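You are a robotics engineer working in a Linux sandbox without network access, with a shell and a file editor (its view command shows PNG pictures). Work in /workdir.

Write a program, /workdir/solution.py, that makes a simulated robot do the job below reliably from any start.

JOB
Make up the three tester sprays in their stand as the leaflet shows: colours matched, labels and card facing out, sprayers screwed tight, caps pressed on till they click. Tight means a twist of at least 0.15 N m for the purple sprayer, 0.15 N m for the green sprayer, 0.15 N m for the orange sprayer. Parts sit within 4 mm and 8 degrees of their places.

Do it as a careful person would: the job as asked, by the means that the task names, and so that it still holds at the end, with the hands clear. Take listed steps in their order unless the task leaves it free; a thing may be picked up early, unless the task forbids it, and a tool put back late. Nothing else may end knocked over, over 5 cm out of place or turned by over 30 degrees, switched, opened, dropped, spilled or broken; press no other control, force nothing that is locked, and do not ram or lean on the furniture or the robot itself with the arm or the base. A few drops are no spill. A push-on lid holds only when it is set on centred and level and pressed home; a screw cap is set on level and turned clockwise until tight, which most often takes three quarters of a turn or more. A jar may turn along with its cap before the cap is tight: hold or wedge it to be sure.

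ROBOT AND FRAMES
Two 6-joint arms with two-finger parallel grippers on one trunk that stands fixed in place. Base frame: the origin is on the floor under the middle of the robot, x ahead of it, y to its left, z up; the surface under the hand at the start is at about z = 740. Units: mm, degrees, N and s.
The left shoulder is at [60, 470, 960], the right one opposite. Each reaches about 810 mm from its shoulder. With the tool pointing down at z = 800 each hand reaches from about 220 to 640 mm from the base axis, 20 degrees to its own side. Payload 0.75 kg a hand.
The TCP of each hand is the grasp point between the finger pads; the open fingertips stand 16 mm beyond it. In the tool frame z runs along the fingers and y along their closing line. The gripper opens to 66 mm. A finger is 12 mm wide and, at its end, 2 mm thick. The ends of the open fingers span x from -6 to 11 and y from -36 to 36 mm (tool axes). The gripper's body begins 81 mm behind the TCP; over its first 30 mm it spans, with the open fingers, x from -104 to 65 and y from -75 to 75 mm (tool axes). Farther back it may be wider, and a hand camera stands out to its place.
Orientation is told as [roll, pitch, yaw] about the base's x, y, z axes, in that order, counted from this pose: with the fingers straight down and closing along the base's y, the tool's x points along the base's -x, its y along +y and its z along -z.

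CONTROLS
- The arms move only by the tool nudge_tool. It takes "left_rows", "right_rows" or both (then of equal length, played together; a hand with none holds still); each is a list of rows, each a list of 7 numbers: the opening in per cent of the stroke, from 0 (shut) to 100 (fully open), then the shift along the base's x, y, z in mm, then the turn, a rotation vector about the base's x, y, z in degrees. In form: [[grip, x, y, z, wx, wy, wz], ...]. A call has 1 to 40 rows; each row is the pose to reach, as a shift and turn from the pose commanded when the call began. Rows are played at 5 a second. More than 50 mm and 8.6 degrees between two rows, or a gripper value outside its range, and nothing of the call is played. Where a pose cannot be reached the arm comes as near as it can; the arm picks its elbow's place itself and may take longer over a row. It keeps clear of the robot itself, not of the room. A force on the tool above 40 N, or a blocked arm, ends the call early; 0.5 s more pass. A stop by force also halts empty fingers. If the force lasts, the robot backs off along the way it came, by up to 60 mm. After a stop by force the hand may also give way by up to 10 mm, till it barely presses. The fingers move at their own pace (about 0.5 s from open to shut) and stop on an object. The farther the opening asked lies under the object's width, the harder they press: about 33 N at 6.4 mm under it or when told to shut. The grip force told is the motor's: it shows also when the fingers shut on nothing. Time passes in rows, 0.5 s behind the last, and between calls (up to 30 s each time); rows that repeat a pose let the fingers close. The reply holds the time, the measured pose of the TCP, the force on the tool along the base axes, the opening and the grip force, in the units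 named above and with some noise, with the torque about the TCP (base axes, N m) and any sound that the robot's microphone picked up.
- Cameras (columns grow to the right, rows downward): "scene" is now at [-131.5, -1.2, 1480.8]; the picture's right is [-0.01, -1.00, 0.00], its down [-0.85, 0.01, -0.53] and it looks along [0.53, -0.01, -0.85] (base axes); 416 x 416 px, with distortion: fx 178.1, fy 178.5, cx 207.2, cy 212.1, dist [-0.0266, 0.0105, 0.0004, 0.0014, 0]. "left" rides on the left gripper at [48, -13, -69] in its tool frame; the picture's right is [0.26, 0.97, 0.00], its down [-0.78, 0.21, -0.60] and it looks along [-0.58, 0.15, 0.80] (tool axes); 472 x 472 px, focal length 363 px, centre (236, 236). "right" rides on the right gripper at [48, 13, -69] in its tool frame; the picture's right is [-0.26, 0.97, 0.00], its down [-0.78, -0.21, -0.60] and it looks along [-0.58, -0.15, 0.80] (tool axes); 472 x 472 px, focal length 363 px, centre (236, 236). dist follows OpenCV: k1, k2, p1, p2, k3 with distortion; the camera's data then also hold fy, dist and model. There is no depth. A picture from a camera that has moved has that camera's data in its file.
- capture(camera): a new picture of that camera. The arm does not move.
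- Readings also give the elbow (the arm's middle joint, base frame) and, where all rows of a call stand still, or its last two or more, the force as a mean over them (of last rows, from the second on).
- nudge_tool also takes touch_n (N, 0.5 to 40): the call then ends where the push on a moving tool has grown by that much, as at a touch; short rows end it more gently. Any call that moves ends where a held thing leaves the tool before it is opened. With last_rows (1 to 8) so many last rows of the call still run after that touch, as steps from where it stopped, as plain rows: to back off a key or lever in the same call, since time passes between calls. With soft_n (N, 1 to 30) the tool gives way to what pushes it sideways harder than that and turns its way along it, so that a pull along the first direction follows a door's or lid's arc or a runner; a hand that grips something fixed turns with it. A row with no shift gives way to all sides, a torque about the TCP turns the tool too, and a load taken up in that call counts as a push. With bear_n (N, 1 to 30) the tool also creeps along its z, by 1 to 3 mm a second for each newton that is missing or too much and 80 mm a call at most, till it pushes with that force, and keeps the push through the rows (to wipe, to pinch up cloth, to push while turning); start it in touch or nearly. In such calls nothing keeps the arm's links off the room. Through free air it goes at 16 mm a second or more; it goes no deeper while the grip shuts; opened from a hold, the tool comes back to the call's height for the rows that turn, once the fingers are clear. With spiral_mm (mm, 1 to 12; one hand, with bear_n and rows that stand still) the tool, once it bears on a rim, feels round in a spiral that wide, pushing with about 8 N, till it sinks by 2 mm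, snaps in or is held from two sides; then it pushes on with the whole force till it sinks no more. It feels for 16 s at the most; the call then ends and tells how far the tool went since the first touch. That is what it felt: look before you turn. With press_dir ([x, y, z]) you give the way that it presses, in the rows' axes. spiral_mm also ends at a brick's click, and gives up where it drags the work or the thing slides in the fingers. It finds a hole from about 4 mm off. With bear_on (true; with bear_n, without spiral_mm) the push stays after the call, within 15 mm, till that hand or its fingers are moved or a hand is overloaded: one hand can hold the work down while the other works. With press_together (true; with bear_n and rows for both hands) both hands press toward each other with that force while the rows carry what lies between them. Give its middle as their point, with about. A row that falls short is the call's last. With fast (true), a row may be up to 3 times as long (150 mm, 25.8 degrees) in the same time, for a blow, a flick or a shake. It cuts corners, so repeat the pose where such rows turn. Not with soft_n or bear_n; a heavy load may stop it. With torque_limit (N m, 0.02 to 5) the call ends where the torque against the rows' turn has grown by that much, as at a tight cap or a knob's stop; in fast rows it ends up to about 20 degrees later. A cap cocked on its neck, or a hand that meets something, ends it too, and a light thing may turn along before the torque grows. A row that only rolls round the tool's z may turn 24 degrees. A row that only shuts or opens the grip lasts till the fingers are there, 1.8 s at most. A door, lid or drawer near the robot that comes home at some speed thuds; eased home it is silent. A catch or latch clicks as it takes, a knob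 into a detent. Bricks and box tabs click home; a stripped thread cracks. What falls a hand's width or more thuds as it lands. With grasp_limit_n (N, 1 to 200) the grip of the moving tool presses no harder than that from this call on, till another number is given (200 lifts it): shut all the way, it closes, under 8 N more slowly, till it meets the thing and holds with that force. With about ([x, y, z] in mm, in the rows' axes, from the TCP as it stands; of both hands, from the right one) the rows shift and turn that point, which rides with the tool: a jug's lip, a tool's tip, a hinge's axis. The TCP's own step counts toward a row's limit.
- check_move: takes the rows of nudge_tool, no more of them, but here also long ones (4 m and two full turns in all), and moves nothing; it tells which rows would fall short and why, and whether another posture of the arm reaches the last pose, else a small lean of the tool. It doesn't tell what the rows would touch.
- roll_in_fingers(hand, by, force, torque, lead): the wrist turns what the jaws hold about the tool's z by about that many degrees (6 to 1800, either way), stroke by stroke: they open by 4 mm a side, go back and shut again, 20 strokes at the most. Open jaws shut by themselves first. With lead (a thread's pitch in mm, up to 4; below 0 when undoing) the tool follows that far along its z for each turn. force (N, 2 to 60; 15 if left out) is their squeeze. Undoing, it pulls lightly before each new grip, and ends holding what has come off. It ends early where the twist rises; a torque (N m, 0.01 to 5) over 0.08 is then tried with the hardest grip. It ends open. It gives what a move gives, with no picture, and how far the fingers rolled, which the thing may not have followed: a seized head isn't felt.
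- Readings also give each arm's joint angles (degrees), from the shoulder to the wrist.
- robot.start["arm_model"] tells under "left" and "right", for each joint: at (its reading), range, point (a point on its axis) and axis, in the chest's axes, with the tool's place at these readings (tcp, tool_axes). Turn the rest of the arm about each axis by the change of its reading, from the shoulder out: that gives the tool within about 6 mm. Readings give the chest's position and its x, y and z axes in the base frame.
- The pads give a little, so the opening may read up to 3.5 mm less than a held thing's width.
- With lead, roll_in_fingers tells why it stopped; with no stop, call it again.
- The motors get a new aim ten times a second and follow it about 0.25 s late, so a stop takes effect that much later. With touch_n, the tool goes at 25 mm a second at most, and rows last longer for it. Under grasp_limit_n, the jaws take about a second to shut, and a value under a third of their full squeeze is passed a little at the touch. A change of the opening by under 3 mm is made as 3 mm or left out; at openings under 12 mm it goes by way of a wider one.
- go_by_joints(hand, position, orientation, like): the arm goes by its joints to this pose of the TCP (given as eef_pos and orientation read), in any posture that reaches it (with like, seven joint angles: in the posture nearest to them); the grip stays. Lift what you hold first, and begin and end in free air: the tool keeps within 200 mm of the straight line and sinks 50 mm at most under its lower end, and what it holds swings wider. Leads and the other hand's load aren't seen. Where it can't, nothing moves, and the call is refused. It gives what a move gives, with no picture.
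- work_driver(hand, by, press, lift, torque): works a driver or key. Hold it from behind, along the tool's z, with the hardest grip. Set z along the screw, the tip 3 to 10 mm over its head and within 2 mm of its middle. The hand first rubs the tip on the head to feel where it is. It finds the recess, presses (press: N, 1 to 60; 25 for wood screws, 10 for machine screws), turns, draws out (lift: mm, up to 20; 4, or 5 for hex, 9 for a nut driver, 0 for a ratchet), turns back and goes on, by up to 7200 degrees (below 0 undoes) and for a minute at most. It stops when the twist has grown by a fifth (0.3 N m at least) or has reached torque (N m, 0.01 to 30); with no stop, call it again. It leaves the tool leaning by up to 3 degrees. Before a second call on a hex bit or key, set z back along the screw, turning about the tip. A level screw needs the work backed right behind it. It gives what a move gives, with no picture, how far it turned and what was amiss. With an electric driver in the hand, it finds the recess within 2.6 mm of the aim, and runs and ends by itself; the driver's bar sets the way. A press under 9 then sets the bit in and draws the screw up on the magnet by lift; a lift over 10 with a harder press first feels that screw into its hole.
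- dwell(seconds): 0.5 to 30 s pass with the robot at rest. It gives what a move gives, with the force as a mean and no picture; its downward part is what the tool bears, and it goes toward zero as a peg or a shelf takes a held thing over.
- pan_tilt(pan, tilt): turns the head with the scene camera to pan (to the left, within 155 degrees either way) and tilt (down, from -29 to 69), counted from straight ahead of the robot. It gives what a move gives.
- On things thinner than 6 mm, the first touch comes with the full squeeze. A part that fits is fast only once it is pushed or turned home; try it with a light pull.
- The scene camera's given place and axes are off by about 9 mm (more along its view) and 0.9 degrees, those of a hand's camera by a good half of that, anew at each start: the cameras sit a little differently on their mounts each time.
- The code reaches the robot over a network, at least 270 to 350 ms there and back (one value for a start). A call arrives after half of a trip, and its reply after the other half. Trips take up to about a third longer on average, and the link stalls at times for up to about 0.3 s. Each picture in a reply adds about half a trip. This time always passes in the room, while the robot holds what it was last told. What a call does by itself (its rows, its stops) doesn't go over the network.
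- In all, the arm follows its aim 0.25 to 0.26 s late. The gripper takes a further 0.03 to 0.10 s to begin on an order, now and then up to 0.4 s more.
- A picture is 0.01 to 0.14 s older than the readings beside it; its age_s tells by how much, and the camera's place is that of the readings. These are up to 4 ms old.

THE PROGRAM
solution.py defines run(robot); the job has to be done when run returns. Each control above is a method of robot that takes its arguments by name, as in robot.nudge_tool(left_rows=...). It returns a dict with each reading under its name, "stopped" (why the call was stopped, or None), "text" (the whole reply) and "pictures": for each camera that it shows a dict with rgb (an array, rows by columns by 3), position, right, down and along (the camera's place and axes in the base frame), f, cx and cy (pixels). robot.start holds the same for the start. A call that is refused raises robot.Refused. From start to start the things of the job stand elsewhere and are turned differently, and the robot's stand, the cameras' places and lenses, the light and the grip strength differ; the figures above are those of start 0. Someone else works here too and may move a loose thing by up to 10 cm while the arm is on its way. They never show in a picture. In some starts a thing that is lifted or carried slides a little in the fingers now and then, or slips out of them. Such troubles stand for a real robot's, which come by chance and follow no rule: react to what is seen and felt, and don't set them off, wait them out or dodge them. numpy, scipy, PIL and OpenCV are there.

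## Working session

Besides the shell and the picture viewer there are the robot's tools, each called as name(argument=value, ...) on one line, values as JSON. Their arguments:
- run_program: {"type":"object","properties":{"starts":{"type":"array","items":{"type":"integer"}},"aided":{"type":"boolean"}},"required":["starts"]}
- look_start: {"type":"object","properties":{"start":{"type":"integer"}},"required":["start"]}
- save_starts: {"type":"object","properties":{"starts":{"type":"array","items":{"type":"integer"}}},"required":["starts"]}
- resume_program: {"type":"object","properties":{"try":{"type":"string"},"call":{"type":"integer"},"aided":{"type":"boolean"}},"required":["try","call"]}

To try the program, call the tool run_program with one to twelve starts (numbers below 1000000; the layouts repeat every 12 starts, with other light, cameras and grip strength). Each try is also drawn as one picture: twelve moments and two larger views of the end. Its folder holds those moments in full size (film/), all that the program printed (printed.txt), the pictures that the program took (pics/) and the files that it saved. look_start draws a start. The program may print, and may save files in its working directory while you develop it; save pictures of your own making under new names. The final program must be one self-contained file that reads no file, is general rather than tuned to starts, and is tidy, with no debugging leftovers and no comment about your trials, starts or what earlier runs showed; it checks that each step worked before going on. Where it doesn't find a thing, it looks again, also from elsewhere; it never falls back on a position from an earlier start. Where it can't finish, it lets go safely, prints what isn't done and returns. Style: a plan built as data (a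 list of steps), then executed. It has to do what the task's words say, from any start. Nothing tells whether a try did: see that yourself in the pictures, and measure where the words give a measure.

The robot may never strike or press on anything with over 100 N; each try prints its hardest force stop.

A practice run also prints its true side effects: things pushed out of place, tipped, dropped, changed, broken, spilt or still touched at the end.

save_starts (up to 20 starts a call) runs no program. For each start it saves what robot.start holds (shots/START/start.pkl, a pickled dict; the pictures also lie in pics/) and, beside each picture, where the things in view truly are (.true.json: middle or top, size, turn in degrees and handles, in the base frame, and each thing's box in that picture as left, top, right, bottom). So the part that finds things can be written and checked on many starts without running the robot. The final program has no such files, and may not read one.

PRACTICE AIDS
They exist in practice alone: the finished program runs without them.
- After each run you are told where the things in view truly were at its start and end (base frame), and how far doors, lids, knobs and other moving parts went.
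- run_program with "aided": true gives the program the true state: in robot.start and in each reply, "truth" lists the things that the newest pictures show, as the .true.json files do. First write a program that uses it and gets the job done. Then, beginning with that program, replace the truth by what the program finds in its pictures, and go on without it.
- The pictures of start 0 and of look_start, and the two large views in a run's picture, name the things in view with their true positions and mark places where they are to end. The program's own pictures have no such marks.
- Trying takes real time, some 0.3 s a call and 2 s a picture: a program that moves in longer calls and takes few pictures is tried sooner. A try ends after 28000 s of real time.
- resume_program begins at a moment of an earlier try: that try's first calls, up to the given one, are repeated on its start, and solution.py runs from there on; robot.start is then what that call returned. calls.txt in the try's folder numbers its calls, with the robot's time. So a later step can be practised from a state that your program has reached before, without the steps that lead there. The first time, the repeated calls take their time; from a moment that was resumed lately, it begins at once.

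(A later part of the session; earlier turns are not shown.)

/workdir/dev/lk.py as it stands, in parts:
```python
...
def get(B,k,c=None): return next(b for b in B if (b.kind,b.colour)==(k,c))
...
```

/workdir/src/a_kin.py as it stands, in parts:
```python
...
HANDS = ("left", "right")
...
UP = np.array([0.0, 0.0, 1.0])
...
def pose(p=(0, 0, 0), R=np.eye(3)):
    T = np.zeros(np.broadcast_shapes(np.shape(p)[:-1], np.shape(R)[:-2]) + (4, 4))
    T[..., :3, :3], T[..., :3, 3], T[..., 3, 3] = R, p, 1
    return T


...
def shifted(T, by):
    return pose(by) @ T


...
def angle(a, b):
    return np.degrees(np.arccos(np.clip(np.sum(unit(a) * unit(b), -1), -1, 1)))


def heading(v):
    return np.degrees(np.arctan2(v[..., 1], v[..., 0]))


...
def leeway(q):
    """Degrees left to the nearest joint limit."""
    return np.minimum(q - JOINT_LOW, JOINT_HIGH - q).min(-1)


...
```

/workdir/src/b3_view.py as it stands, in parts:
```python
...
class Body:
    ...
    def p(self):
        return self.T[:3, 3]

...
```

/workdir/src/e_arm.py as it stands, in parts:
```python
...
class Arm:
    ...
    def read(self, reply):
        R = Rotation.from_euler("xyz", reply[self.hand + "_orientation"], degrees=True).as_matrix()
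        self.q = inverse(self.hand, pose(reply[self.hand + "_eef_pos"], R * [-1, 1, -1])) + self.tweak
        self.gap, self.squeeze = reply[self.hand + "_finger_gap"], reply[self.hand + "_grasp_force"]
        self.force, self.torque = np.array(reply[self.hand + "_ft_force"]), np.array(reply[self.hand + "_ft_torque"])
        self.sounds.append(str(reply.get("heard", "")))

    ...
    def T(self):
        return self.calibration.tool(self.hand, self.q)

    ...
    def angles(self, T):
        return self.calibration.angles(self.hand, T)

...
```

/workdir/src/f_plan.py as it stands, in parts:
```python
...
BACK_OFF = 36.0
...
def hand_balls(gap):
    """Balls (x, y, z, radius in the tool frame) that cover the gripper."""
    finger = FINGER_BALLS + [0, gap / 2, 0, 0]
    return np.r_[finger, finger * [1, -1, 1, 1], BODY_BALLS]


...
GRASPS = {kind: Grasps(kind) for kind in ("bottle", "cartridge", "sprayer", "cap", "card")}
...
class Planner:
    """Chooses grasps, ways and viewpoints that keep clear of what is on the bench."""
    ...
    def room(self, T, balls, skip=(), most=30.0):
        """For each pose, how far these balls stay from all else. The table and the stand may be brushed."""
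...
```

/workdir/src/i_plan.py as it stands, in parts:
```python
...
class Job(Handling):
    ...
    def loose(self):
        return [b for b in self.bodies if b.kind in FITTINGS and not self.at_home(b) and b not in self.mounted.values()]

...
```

View /workdir/m.png

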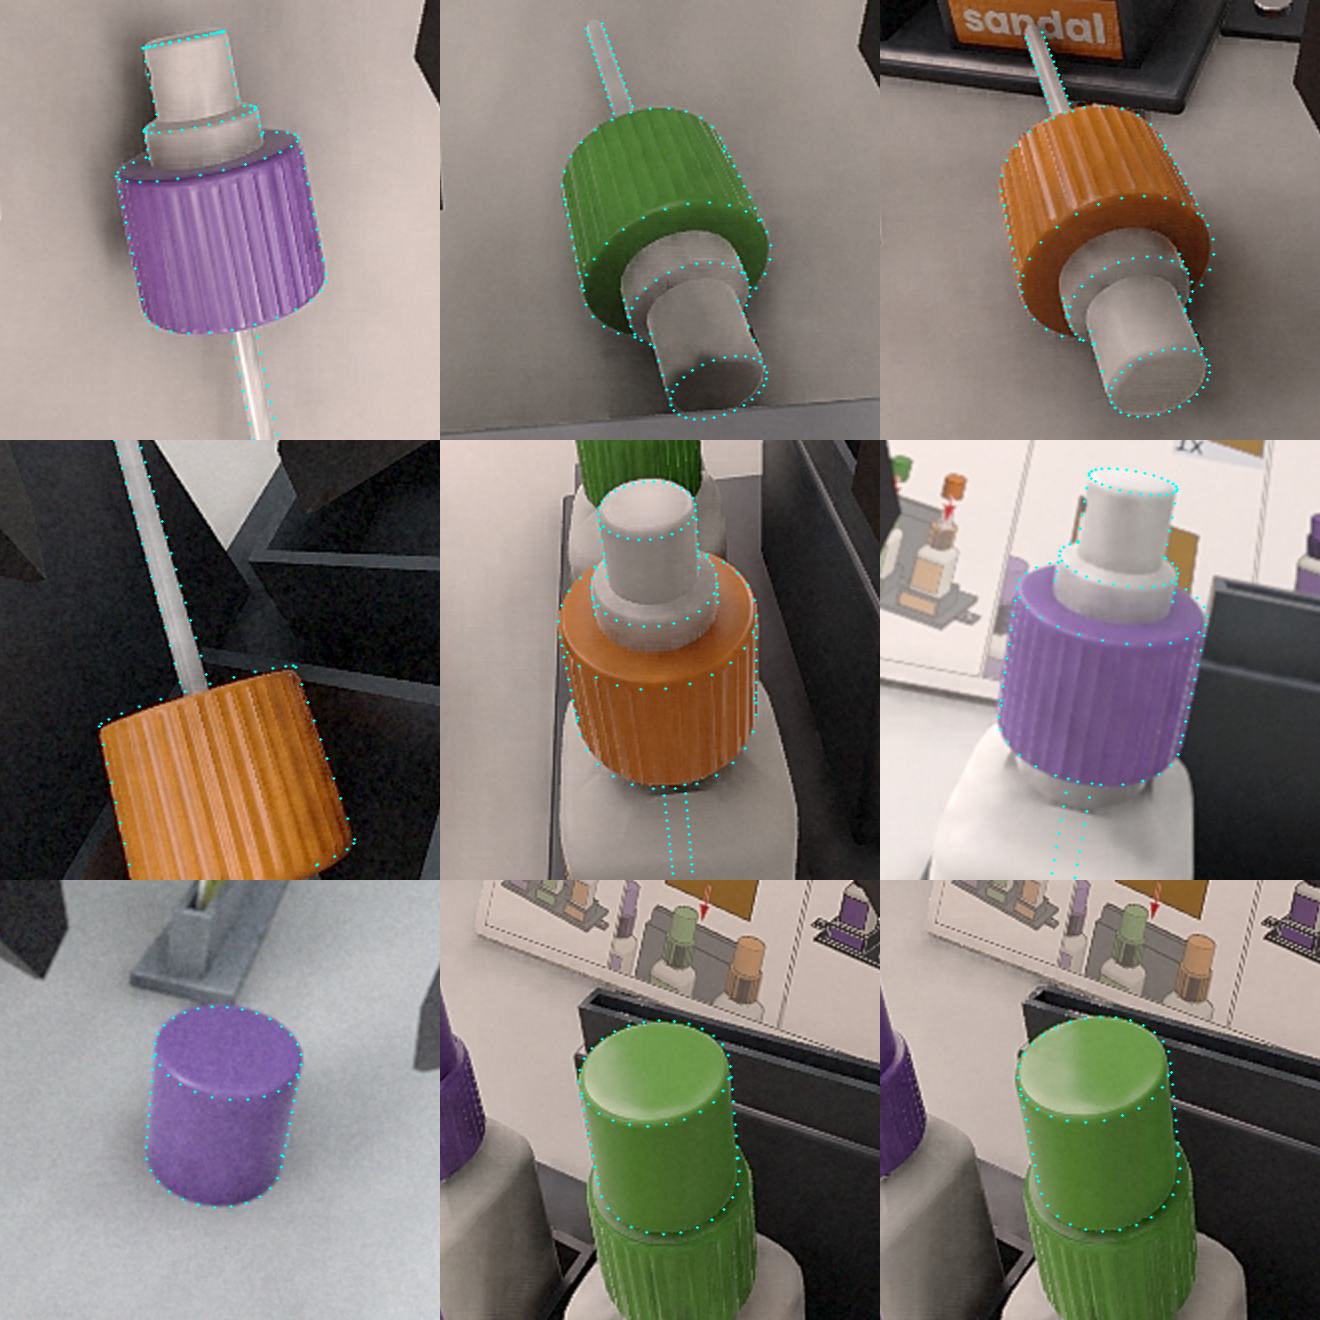

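```bash
cd /workdir && grep "orange cap" runs/020_start86/out.txt | tail -12 | cut -c1-200; echo; awk -F'[][]' '$2>=283 && $2<=340' runs/020_start86/out.txt | cut -c1-250 | head -24; echo; awk -F'[][]' '$2>=1070 && $2<=1200' runs/020_start86/out.txt | cut -c1-250 | head -44
```

```text
[1253] inspect orange cap score=0.51 off=[-2.4  0.3  1.   0.  -0.   0.8] TRUE mine-[-10.8  -8.1   0.3] tilt 0/0.0 yaw -168
Setback: the orange cap is not in its place.
[1268] locate orange cap score=0.56 TRUE mine-[-8.4 -7.4 -0.8] tilt 0/2.9 yaw -168
[1272] inspect orange cap score=0.56 off=[-1.5  1.9 -0.6 -0.4 -0.6  0.8] TRUE mine-[-10.   -6.4  -1.3] tilt 0/0.7 yaw -168
Setback: the orange cap is not in its place.
[1288] locate orange cap score=0.57 TRUE mine-[-8.4 -6.6 -1.2] tilt 0/6.5 yaw -168
[1292] inspect orange cap score=0.55 off=[-1.8  2.2 -0.4  0.9  0.3  0.8] TRUE mine-[-10.1  -6.3  -1.1] tilt 0/0.9 yaw -168
Setback: the orange cap is not in its place.
[1308] locate orange cap score=0.52 TRUE mine-[-8.1 -6.6 -1.8] tilt 0/7.6 yaw -168
[1312] inspect orange cap score=0.55 off=[-1.9  2.  -0.4  1.1  0.8  0.7] TRUE mine-[-10.   -6.6  -1.1] tilt 0/1.4 yaw -168
Setback: the orange cap is not in its place.
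[1328] locate orange cap score=0.59 TRUE mine-[-8.2 -6.5 -1. ] tilt 0/6.6 yaw -168

[283] put orange bottle score=0.72 off=[0.5 0.3 0.2] lean=0.19 TRUE mine-[-8.9 -7.2  0.2] tilt 0/0.2 yaw -89/-90
[283] route purple cartridge cost=9.07 hand=right lean=30.00 to=[543.7   8.2 801.8] TRUE mine-[-8.7 -4.8  1.5] tilt 0/0.5 yaw 154
[289] approach purple cartridge score=0.60 moved=[-0.3 -1.1  0.3  0.5  0.2 -0.2] TRUE mine-[-8.9 -6.1  1.7] tilt 0/0.6 yaw 154
[294] measure purple cartridge k=0 score=0.49 both=0 moved=[-1.4  0.1  2.1  0.1 -2.1 -0. ] shift=[0. 0. 0.] gap=20.60 TRUE mine-[-8.9 -5.   1.1] tilt 0/2.3 yaw 154
[299] measure purple cartridge k=0 score=0.54 both=[0.45, 0.55] moved=[ 1.8  0.8 -1.3 -0.9  1.8  0.5] shift=[ 1.2 -0.  -1.2] gap=20.60 TRUE mine-[-5.2 -5.7  1.2] tilt 2/2.0 yaw 93
[305] measure purple cartridge k=0 score=0.59 both=[0.53, 0.6] moved=[-0.8  0.1  1.  -0.6 -0.4  0.2] shift=[ 0.6 -1.6 -0.1] gap=20.60 TRUE mine-[-6.4 -6.6 -0.2] tilt 1/0.5 yaw 93
[310] down  height=32.20 off=[0.6 0.2 3. ] force=[-2.3 -2.6  3.7]
[311] down  height=26.20 off=[3.7 3.2 6. ] force=[3.2 4.6 6.9]
[314] measure purple cartridge k=8 score=0.58 both=[0.56, 0.67] moved=[ 10.2  -0.9 -10.8   1.1  23.9  -2. ] shift=[-0.4 -0.9 -1.2] gap=20.60 TRUE mine-[-5.  -6.   0.1] tilt 22/23.7 yaw 92
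[315] measure purple cartridge k=0 score=0.55 both=0 moved=[-0.   0.2 -0.  -0.3  0.1  0.4] shift=[0. 0. 0.] gap=20.60 TRUE mine-[-5.7 -5.8  0. ] tilt 22/23.6 yaw 92
[320] measure purple cartridge k=0 score=0.43 both=0 moved=[ 0.6  0.1 -1.2 -0.2  2.8  0.3] shift=[0. 0. 0.] gap=20.60 TRUE mine-[-10.2  -4.2   1. ] tilt 2/2.5 yaw 165
[324] down  height=-2.00 off=[-0.2  0.6  1.8] force=[-2.  -1.2  4.9]
[325] down  height=-2.50 off=[-0.2  1.2  2.3] force=[ 0.2 -0.1  8.2]
[326] measure purple cartridge k=0 score=0.42 both=0 moved=[ 0.7  0.2 -1.5 -0.1  2.1  0.2] shift=[0. 0. 0.] gap=20.60 TRUE mine-[-9.2 -4.4  1. ] tilt 3/1.5 yaw 164
[326] seated purple cartridge miss=[-0.1  0.1  1. ] TRUE mine-[-9.2 -4.4  1. ] tilt 3/1.5 yaw 164
[330] put purple cartridge score=0.74 off=[ 0.8 -0.4  1.1] lean=0.38 TRUE mine-[-8.3 -6.6  1.1] tilt 0/0.4 yaw 164
[339] route green cartridge cost=8.99 hand=right lean=30.00 to=[542.2 -68.2 801.8]

[1070] route card cost=8.63 hand=right lean=40.00 to=[593.9 -68.1 823. ]
[1074] approach card score=0.56 moved=[-0.4 -0.1  0.2  0.1 -0.4  0.2] TRUE mine-[-7.8 -6.1  1.6] tilt 2/0.7 yaw -90/-91
[1082] measure card k=8 score=0.77 both=0 moved=[ 9.6  0.2 -0.8 -0.3  9.7  2. ] shift=[0. 0. 0.] gap=0.70 TRUE mine-[-7.4 -9.6 -4.5] tilt 1/9.7 yaw -90/-93
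[1086] measure card k=7 score=0.71 both=[0.7, 0.73] moved=[-10.    0.    1.8   0.  -10.1  -2.1] shift=[0.1 0.4 0.1] gap=0.70 TRUE mine-[-7.1 -7.8  1. ] tilt 10/10.3 yaw -88/-89
[1092] measure card k=0 score=0.81 both=[0.72, 0.67] moved=[-0.4  1.7 -0.5 -1.3 -0.8 -0.7] shift=[0.8 0.8 0.4] gap=0.70 TRUE mine-[-7.6 -7.5  1. ] tilt 1/1.3 yaw -90/-90
[1097] down  height=15.00 off=[-0.7 -0.2 -1. ] force=[-1.1 -1.   0.8]
[1098] down  height=9.00 off=[ 0.8 -1.2  0. ] force=[ 0.2 -1.3  1.9]
[1099] down  height=3.25 off=[ 0.9 -2.2  0.8] force=[-0.7 -2.4  3.3]
[1100] down  height=-2.50 off=[ 0.8 -2.3  4.9] force=[-1.  -4.6 10.3]
[1102] measure card k=7 score=0.80 both=[0.81, 0.68] moved=[-9.   1.2 -2.6 -1.6 -8.7  1.7] shift=[0.5 0.8 0.3] gap=0.00 TRUE mine-[-6.5 -7.8  0.4] tilt 9/9.3 yaw -90/-91
[1102] seated card miss=[ 0.2  2.9 10. ] TRUE mine-[-6.5 -7.8  0.4] tilt 9/9.3 yaw -90/-91
[1105] measure card k=0 score=0.79 both=[0.74, 0.73] moved=[-1.4 -2.2  0.2  2.6 -0.9 -1.2] shift=[0.1 0.7 0.5] gap=0.00 TRUE mine-[-7.5 -7.1  1.5] tilt 9/9.8 yaw -92/-92
[1111] measure card k=4 score=0.59 both=[0.35, 0.55] moved=[ 6.4 -0.9  1.1  1.9 -0.4 -0.5] shift=[-0.1  2.4  0.2] gap=0.00 TRUE mine-[ 0.1 -6.3  0.6] tilt 1/2.2 yaw -92/-91
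[1112] measure card k=5 score=0.77 both=0 moved=[-6.8  1.2 -0.6 -2.1 -0.2  0.1] shift=[0. 0. 0.] gap=0.00 TRUE mine-[-0.5 -0.9  3.4] tilt 1/0.9 yaw -92/-91
[1119] measure card k=0 score=0.88 both=[0.78, 0.69] moved=[-0.8 -0.9  0.4  0.4 -0.2  1. ] shift=[-0.7 -0.2  0.5] gap=0.00 TRUE mine-[-7.7 -5.7 -0.1] tilt 1/0.3 yaw -91/-92
[1125] measure card k=0 score=0.82 both=[0.74, 0.58] moved=[ 0.4 -0.   0.5  0.  -0.1 -0.1] shift=[-0.3 -0.5  0.4] gap=0.00 TRUE mine-[-7.9 -5.4  0.2] tilt 0/0.1 yaw -90/-91
[1130] down  height=15.00 off=[-0.5 -0.3 -0.3] force=[0.3 1.  1. ]
[1131] down  height=9.00 off=[0.5 0.2 0.4] force=[1.1 0.7 2. ]
[1132] down  height=3.25 off=[0.2 0.4 0.4] force=[0.8 0.6 0.9]
[1133] down  height=-2.50 off=[0.9 0.8 2.7] force=[-1.7 -2.   4.6]
[1135] measure card k=0 score=0.94 both=[0.86, 0.61] moved=[-1.2  2.  -1.9 -1.5 -0.7 -0.9] shift=[-0.1 -0.1  0.1] gap=0.00 TRUE mine-[-8.4 -5.8  2.4] tilt 0/1.3 yaw -90/-89
[1135] seated card miss=[-1.3  0.7  2.5] TRUE mine-[-8.4 -5.8  2.4] tilt 0/1.3 yaw -90/-89
[1140] put card score=0.67 off=[0.1 1.1 1.4] lean=1.20 TRUE mine-[-7.9 -4.9  1.3] tilt 0/0.8 yaw -90/-91
[1153] route card cost=8.65 hand=right lean=40.00 to=[593.9 -68.1 823. ]
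[1157] approach card score=0.56 moved=[ 0.8 -0.1 -2.3 -0.3  0.2  0.5] TRUE mine-[-7.  -4.8 -1. ] tilt 0/0.7 yaw -90/-90
[1162] measure card k=8 score=0.62 both=0 moved=[ 9.4  1.  -2.5 -1.5 10.3  4. ] shift=[0. 0. 0.] gap=0.00 TRUE mine-[-7.3 -9.4 -5.9] tilt 1/11.2 yaw -90/-93
[1166] measure card k=7 score=0.74 both=[0.74, 0.74] moved=[-11.4  -1.1   0.8   1.6 -11.2  -4. ] shift=[ 0.1  0.7 -0.1] gap=0.00 TRUE mine-[-6.7 -7.8  0.5] tilt 12/11.9 yaw -88/-89
[1172] measure card k=0 score=0.79 both=[0.7, 0.66] moved=[-1.   1.7 -1.1 -1.2 -1.1 -1.3] shift=[0.5 0.9 1.8] gap=0.00 TRUE mine-[-7.6 -6.6  2. ] tilt 0/1.3 yaw -90/-89
[1177] down  height=15.00 off=[1.3 0.8 3.6] force=[-2.1  0.   4.5]
[1178] down  height=9.00 off=[3.2 1.5 9.2] force=[ 1.1 -2.3 11.2]
[1181] measure card k=0 score=0.81 both=[0.74, 0.71] moved=[-0.3 -1.4  0.4  1.  -0.4  1.5] shift=[0.3 1.1 0.5] gap=0.00 TRUE mine-[-6.9 -7.3  0.8] tilt 1/0.5 yaw -92/-93
[1187] measure card k=0 score=0.88 both=[0.78, 0.71] moved=[ 0.4 -0.1 -0.2  0.   0.3  0.2] shift=[0.6 0.9 0.6] gap=0.00 TRUE mine-[-6.2 -7.2  1.1] tilt 1/0.5 yaw -90/-91
[1192] down  height=15.00 off=[-0.4  0.2  0.1] force=[-0.2 -0.6 -0.2]
[1193] down  height=9.00 off=[-0.1 -0.  -0.5] force=[ 1.3 -0.2  0.5]
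[1194] down  height=3.25 off=[-0.3  0.4  0.2] force=[ 0.8 -0.1  0.5]
[1195] down  height=-2.50 off=[0.9 0.8 4.6] force=[-0.1 -0.1  8.1]
[1197] measure card k=0 score=0.94 both=[0.87, 0.69] moved=[-0.2  0.9 -0.1 -0.9  0.   0.2] shift=[0.8 0.8 0.3] gap=0.00 TRUE mine-[-6.2 -6.8  0.7] tilt 0/1.2 yaw -90/-90
[1197] seated card miss=[-0.3  0.8  2.9] TRUE mine-[-6.2 -6.8  0.7] tilt 0/1.2 yaw -90/-90
```

```bash
cd /workdir && grep "^==" runs/020_start95/out.txt | tr '\n' ' ' | cut -c1-900; cat > /tmp/t.py <<'EOF'
exec(open('/workdir/dev/dry.py').read().split("if __name__=='__main__':\n  for st")[0])
j=load('020_start95',978);P=j.planner;p=j.get('cap',1);print(p.p,[(str(b),b.p.round()) for b in j.loose()])
def why(P,p):
  for hand in HANDS:
    G=GRASPS[p.kind];T=(p.T@G.poses[np.isfinite(G.costs)]).reshape(-1,4,4);T=T[T[:,2,2]<0.05]
    st=np.array([T,T@pose(-BACK_OFF*UP),shifted(T,25*UP)]);q=j.calibration.angles(hand,st);ok=leeway(q).min(0)>2;T=T[ok];balls=hand_balls(34.5)
    rooms={str(b):Planner(j.calibration,[b],type('C',(),dict(distance=lambda s,x:np.full(len(x),99.)))(),0).room(T,balls) for b in j.bodies if b is not p}
    rooms['clutter']=Planner(j.calibration,[],P.clutter,0).room(T,balls);rooms['table']=Planner(j.calibration,[],type('C',(),dict(distance=lambda s,x:np.full(len(x),99.)))()).room(T,balls)
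    names=list(rooms);R=np.array([rooms[n] for n in names]);o=np.argsort(-R.min(0))[:6];print(hand,len(T))
    for k in o: print('   lean',angle(T[k,:3,2],-UP).round(),'head',heading(T[k,:3,2]).round(),[(names[i],R[i,k].round(1).item()) for i in np.argsort(R[:,k])[:3]])
why(P,p)
EOF
python3 /tmp/t.py; python3 dev/lk.py 3 020_start95:990,992,994
```

```text
== 64 survey t=121 == 88 make_room sprayer 1 t=190 == 263 place bottle 0 t=475 == 322 place bottle 1 t=580 == 361 place bottle 2 t=648 == 400 place cartridge 0 t=717 == 441 place cartridge 1 t=789 == 464 recovered t=841 == 542 place cartridge 2 t=1056 == 669 screw sprayer 0 t=1303 == 797 screw sprayer 1 t=1551 == 923 screw sprayer 2 t=1792 == 978 click cap 0 t=1895 == 986 recovered t=1914 == 1068 click cap 2 t=2085 == 1076 recovered t=2101 == 1092 recovered t=2148 == 1108 recovered t=2195 == 1124 recovered t=2242 == 1185 place card None t=2354 == 1192 inspect bottle 0 t=2381 == 1196 inspect bottle 1 t=2392 == 1200 inspect bottle 2 t=2404 == 1204 inspect cap 0 t=2416 == 1217 recovered t=2452 == 1232 inspect cap 2 t=2507 == 1245 recovered t=2543 == 1267 recovered t=2611 == 1289 recovered t=2678 == 1311 recovered t=2746 == 1326 inspect card None t=2803 
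[628.56 -25.88 739.42] [('card', array([ 402., -163.,  746.])), ('orange cap', array([615., 139., 739.])), ('green cap', array([629., -26., 739.]))]
left 0
right 0Traceback (most recent call last):
  File "/workdir/dev/lk.py", line 18, in <module>
    v=L[int(c.rstrip('o'))];im=draw(v,v.bodies if c.endswith('o') else [],1,c.endswith('o'));cv2.putText(im,c,(5,20),0,.6,(255,255,0),2);ims.append(im)
      ~^^^^^^^^^^^^^^^^^^^^
  File "/workdir/dev/lk.py", line 9, in __missing__
    k=s.calls.index(c);l=D['looks'][k];v=View(l['hand'],loadpic(fs[k]),l['gap']);v.T=l['T'];v.tool=l['tool'];v.call=c
ValueError: 990 is not in list
```

View /workdir/runs/020_start95/film.png

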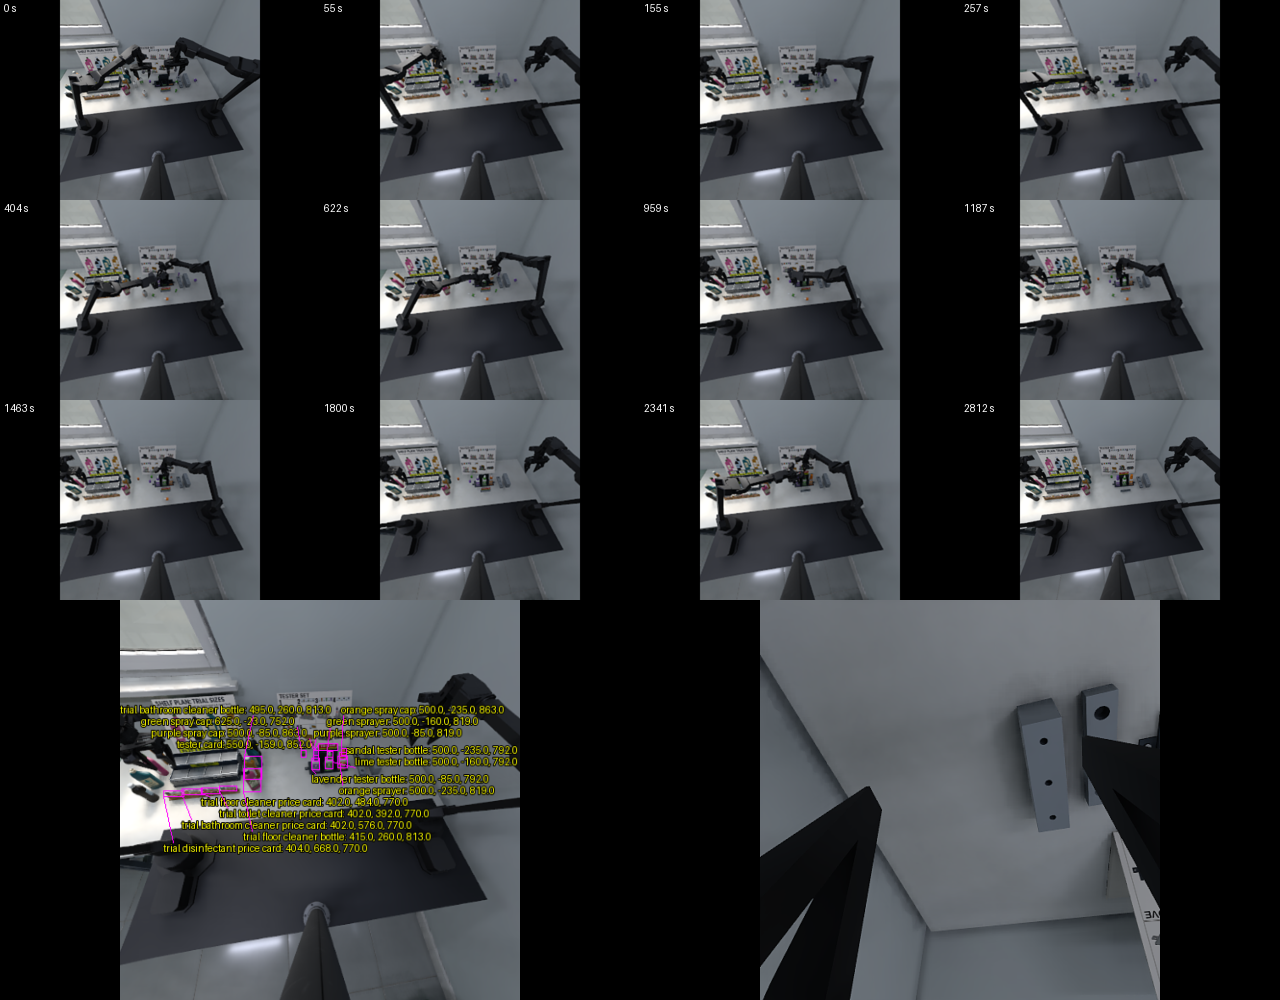

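```bash
cd /workdir; wc -l src/*; cat mk.sh
```

```text
   168 src/a_kin.py
   103 src/b1_shape.py
   125 src/b2_models.py
   237 src/b3_view.py
   192 src/c_calib.py
   337 src/d_find.py
   151 src/e_arm.py
   321 src/f_plan.py
   186 src/g_bench.py
   336 src/h_job.py
   176 src/i_plan.py
  2332 total
#!/bin/bash
# mk.sh EXPERIMENT [RUN CALL]: builds solution.py; with RUN CALL embeds that snapshot as BLOB; env FIRST/LAST slice PLAN
cd /workdir; cat src/*.py dev/rec.py > solution.py
echo "FIRST=${FIRST:-0};LAST=${LAST:-99};CAP=${CAP:-1600}" >> solution.py
if [ -n "$2" ]; then python3 - "$2" "$3" >> solution.py <<'P'
import pickle,sys,zlib,base64
D=pickle.load(open(f'runs/{sys.argv[1]}/log.pkl','rb'));tag,S=[(k,s) for k,s in D['snaps'].items() if s['call']==int(sys.argv[2])][0];print(tag,file=sys.stderr)
print('BLOB=%r'%base64.b64encode(zlib.compress(pickle.dumps((S,D['field']<0)))).decode())
P
else echo 'BLOB=None' >> solution.py; fi
cat dev/$1.py >> solution.py; python3 -c "import ast;ast.parse(open('solution.py').read())"
```

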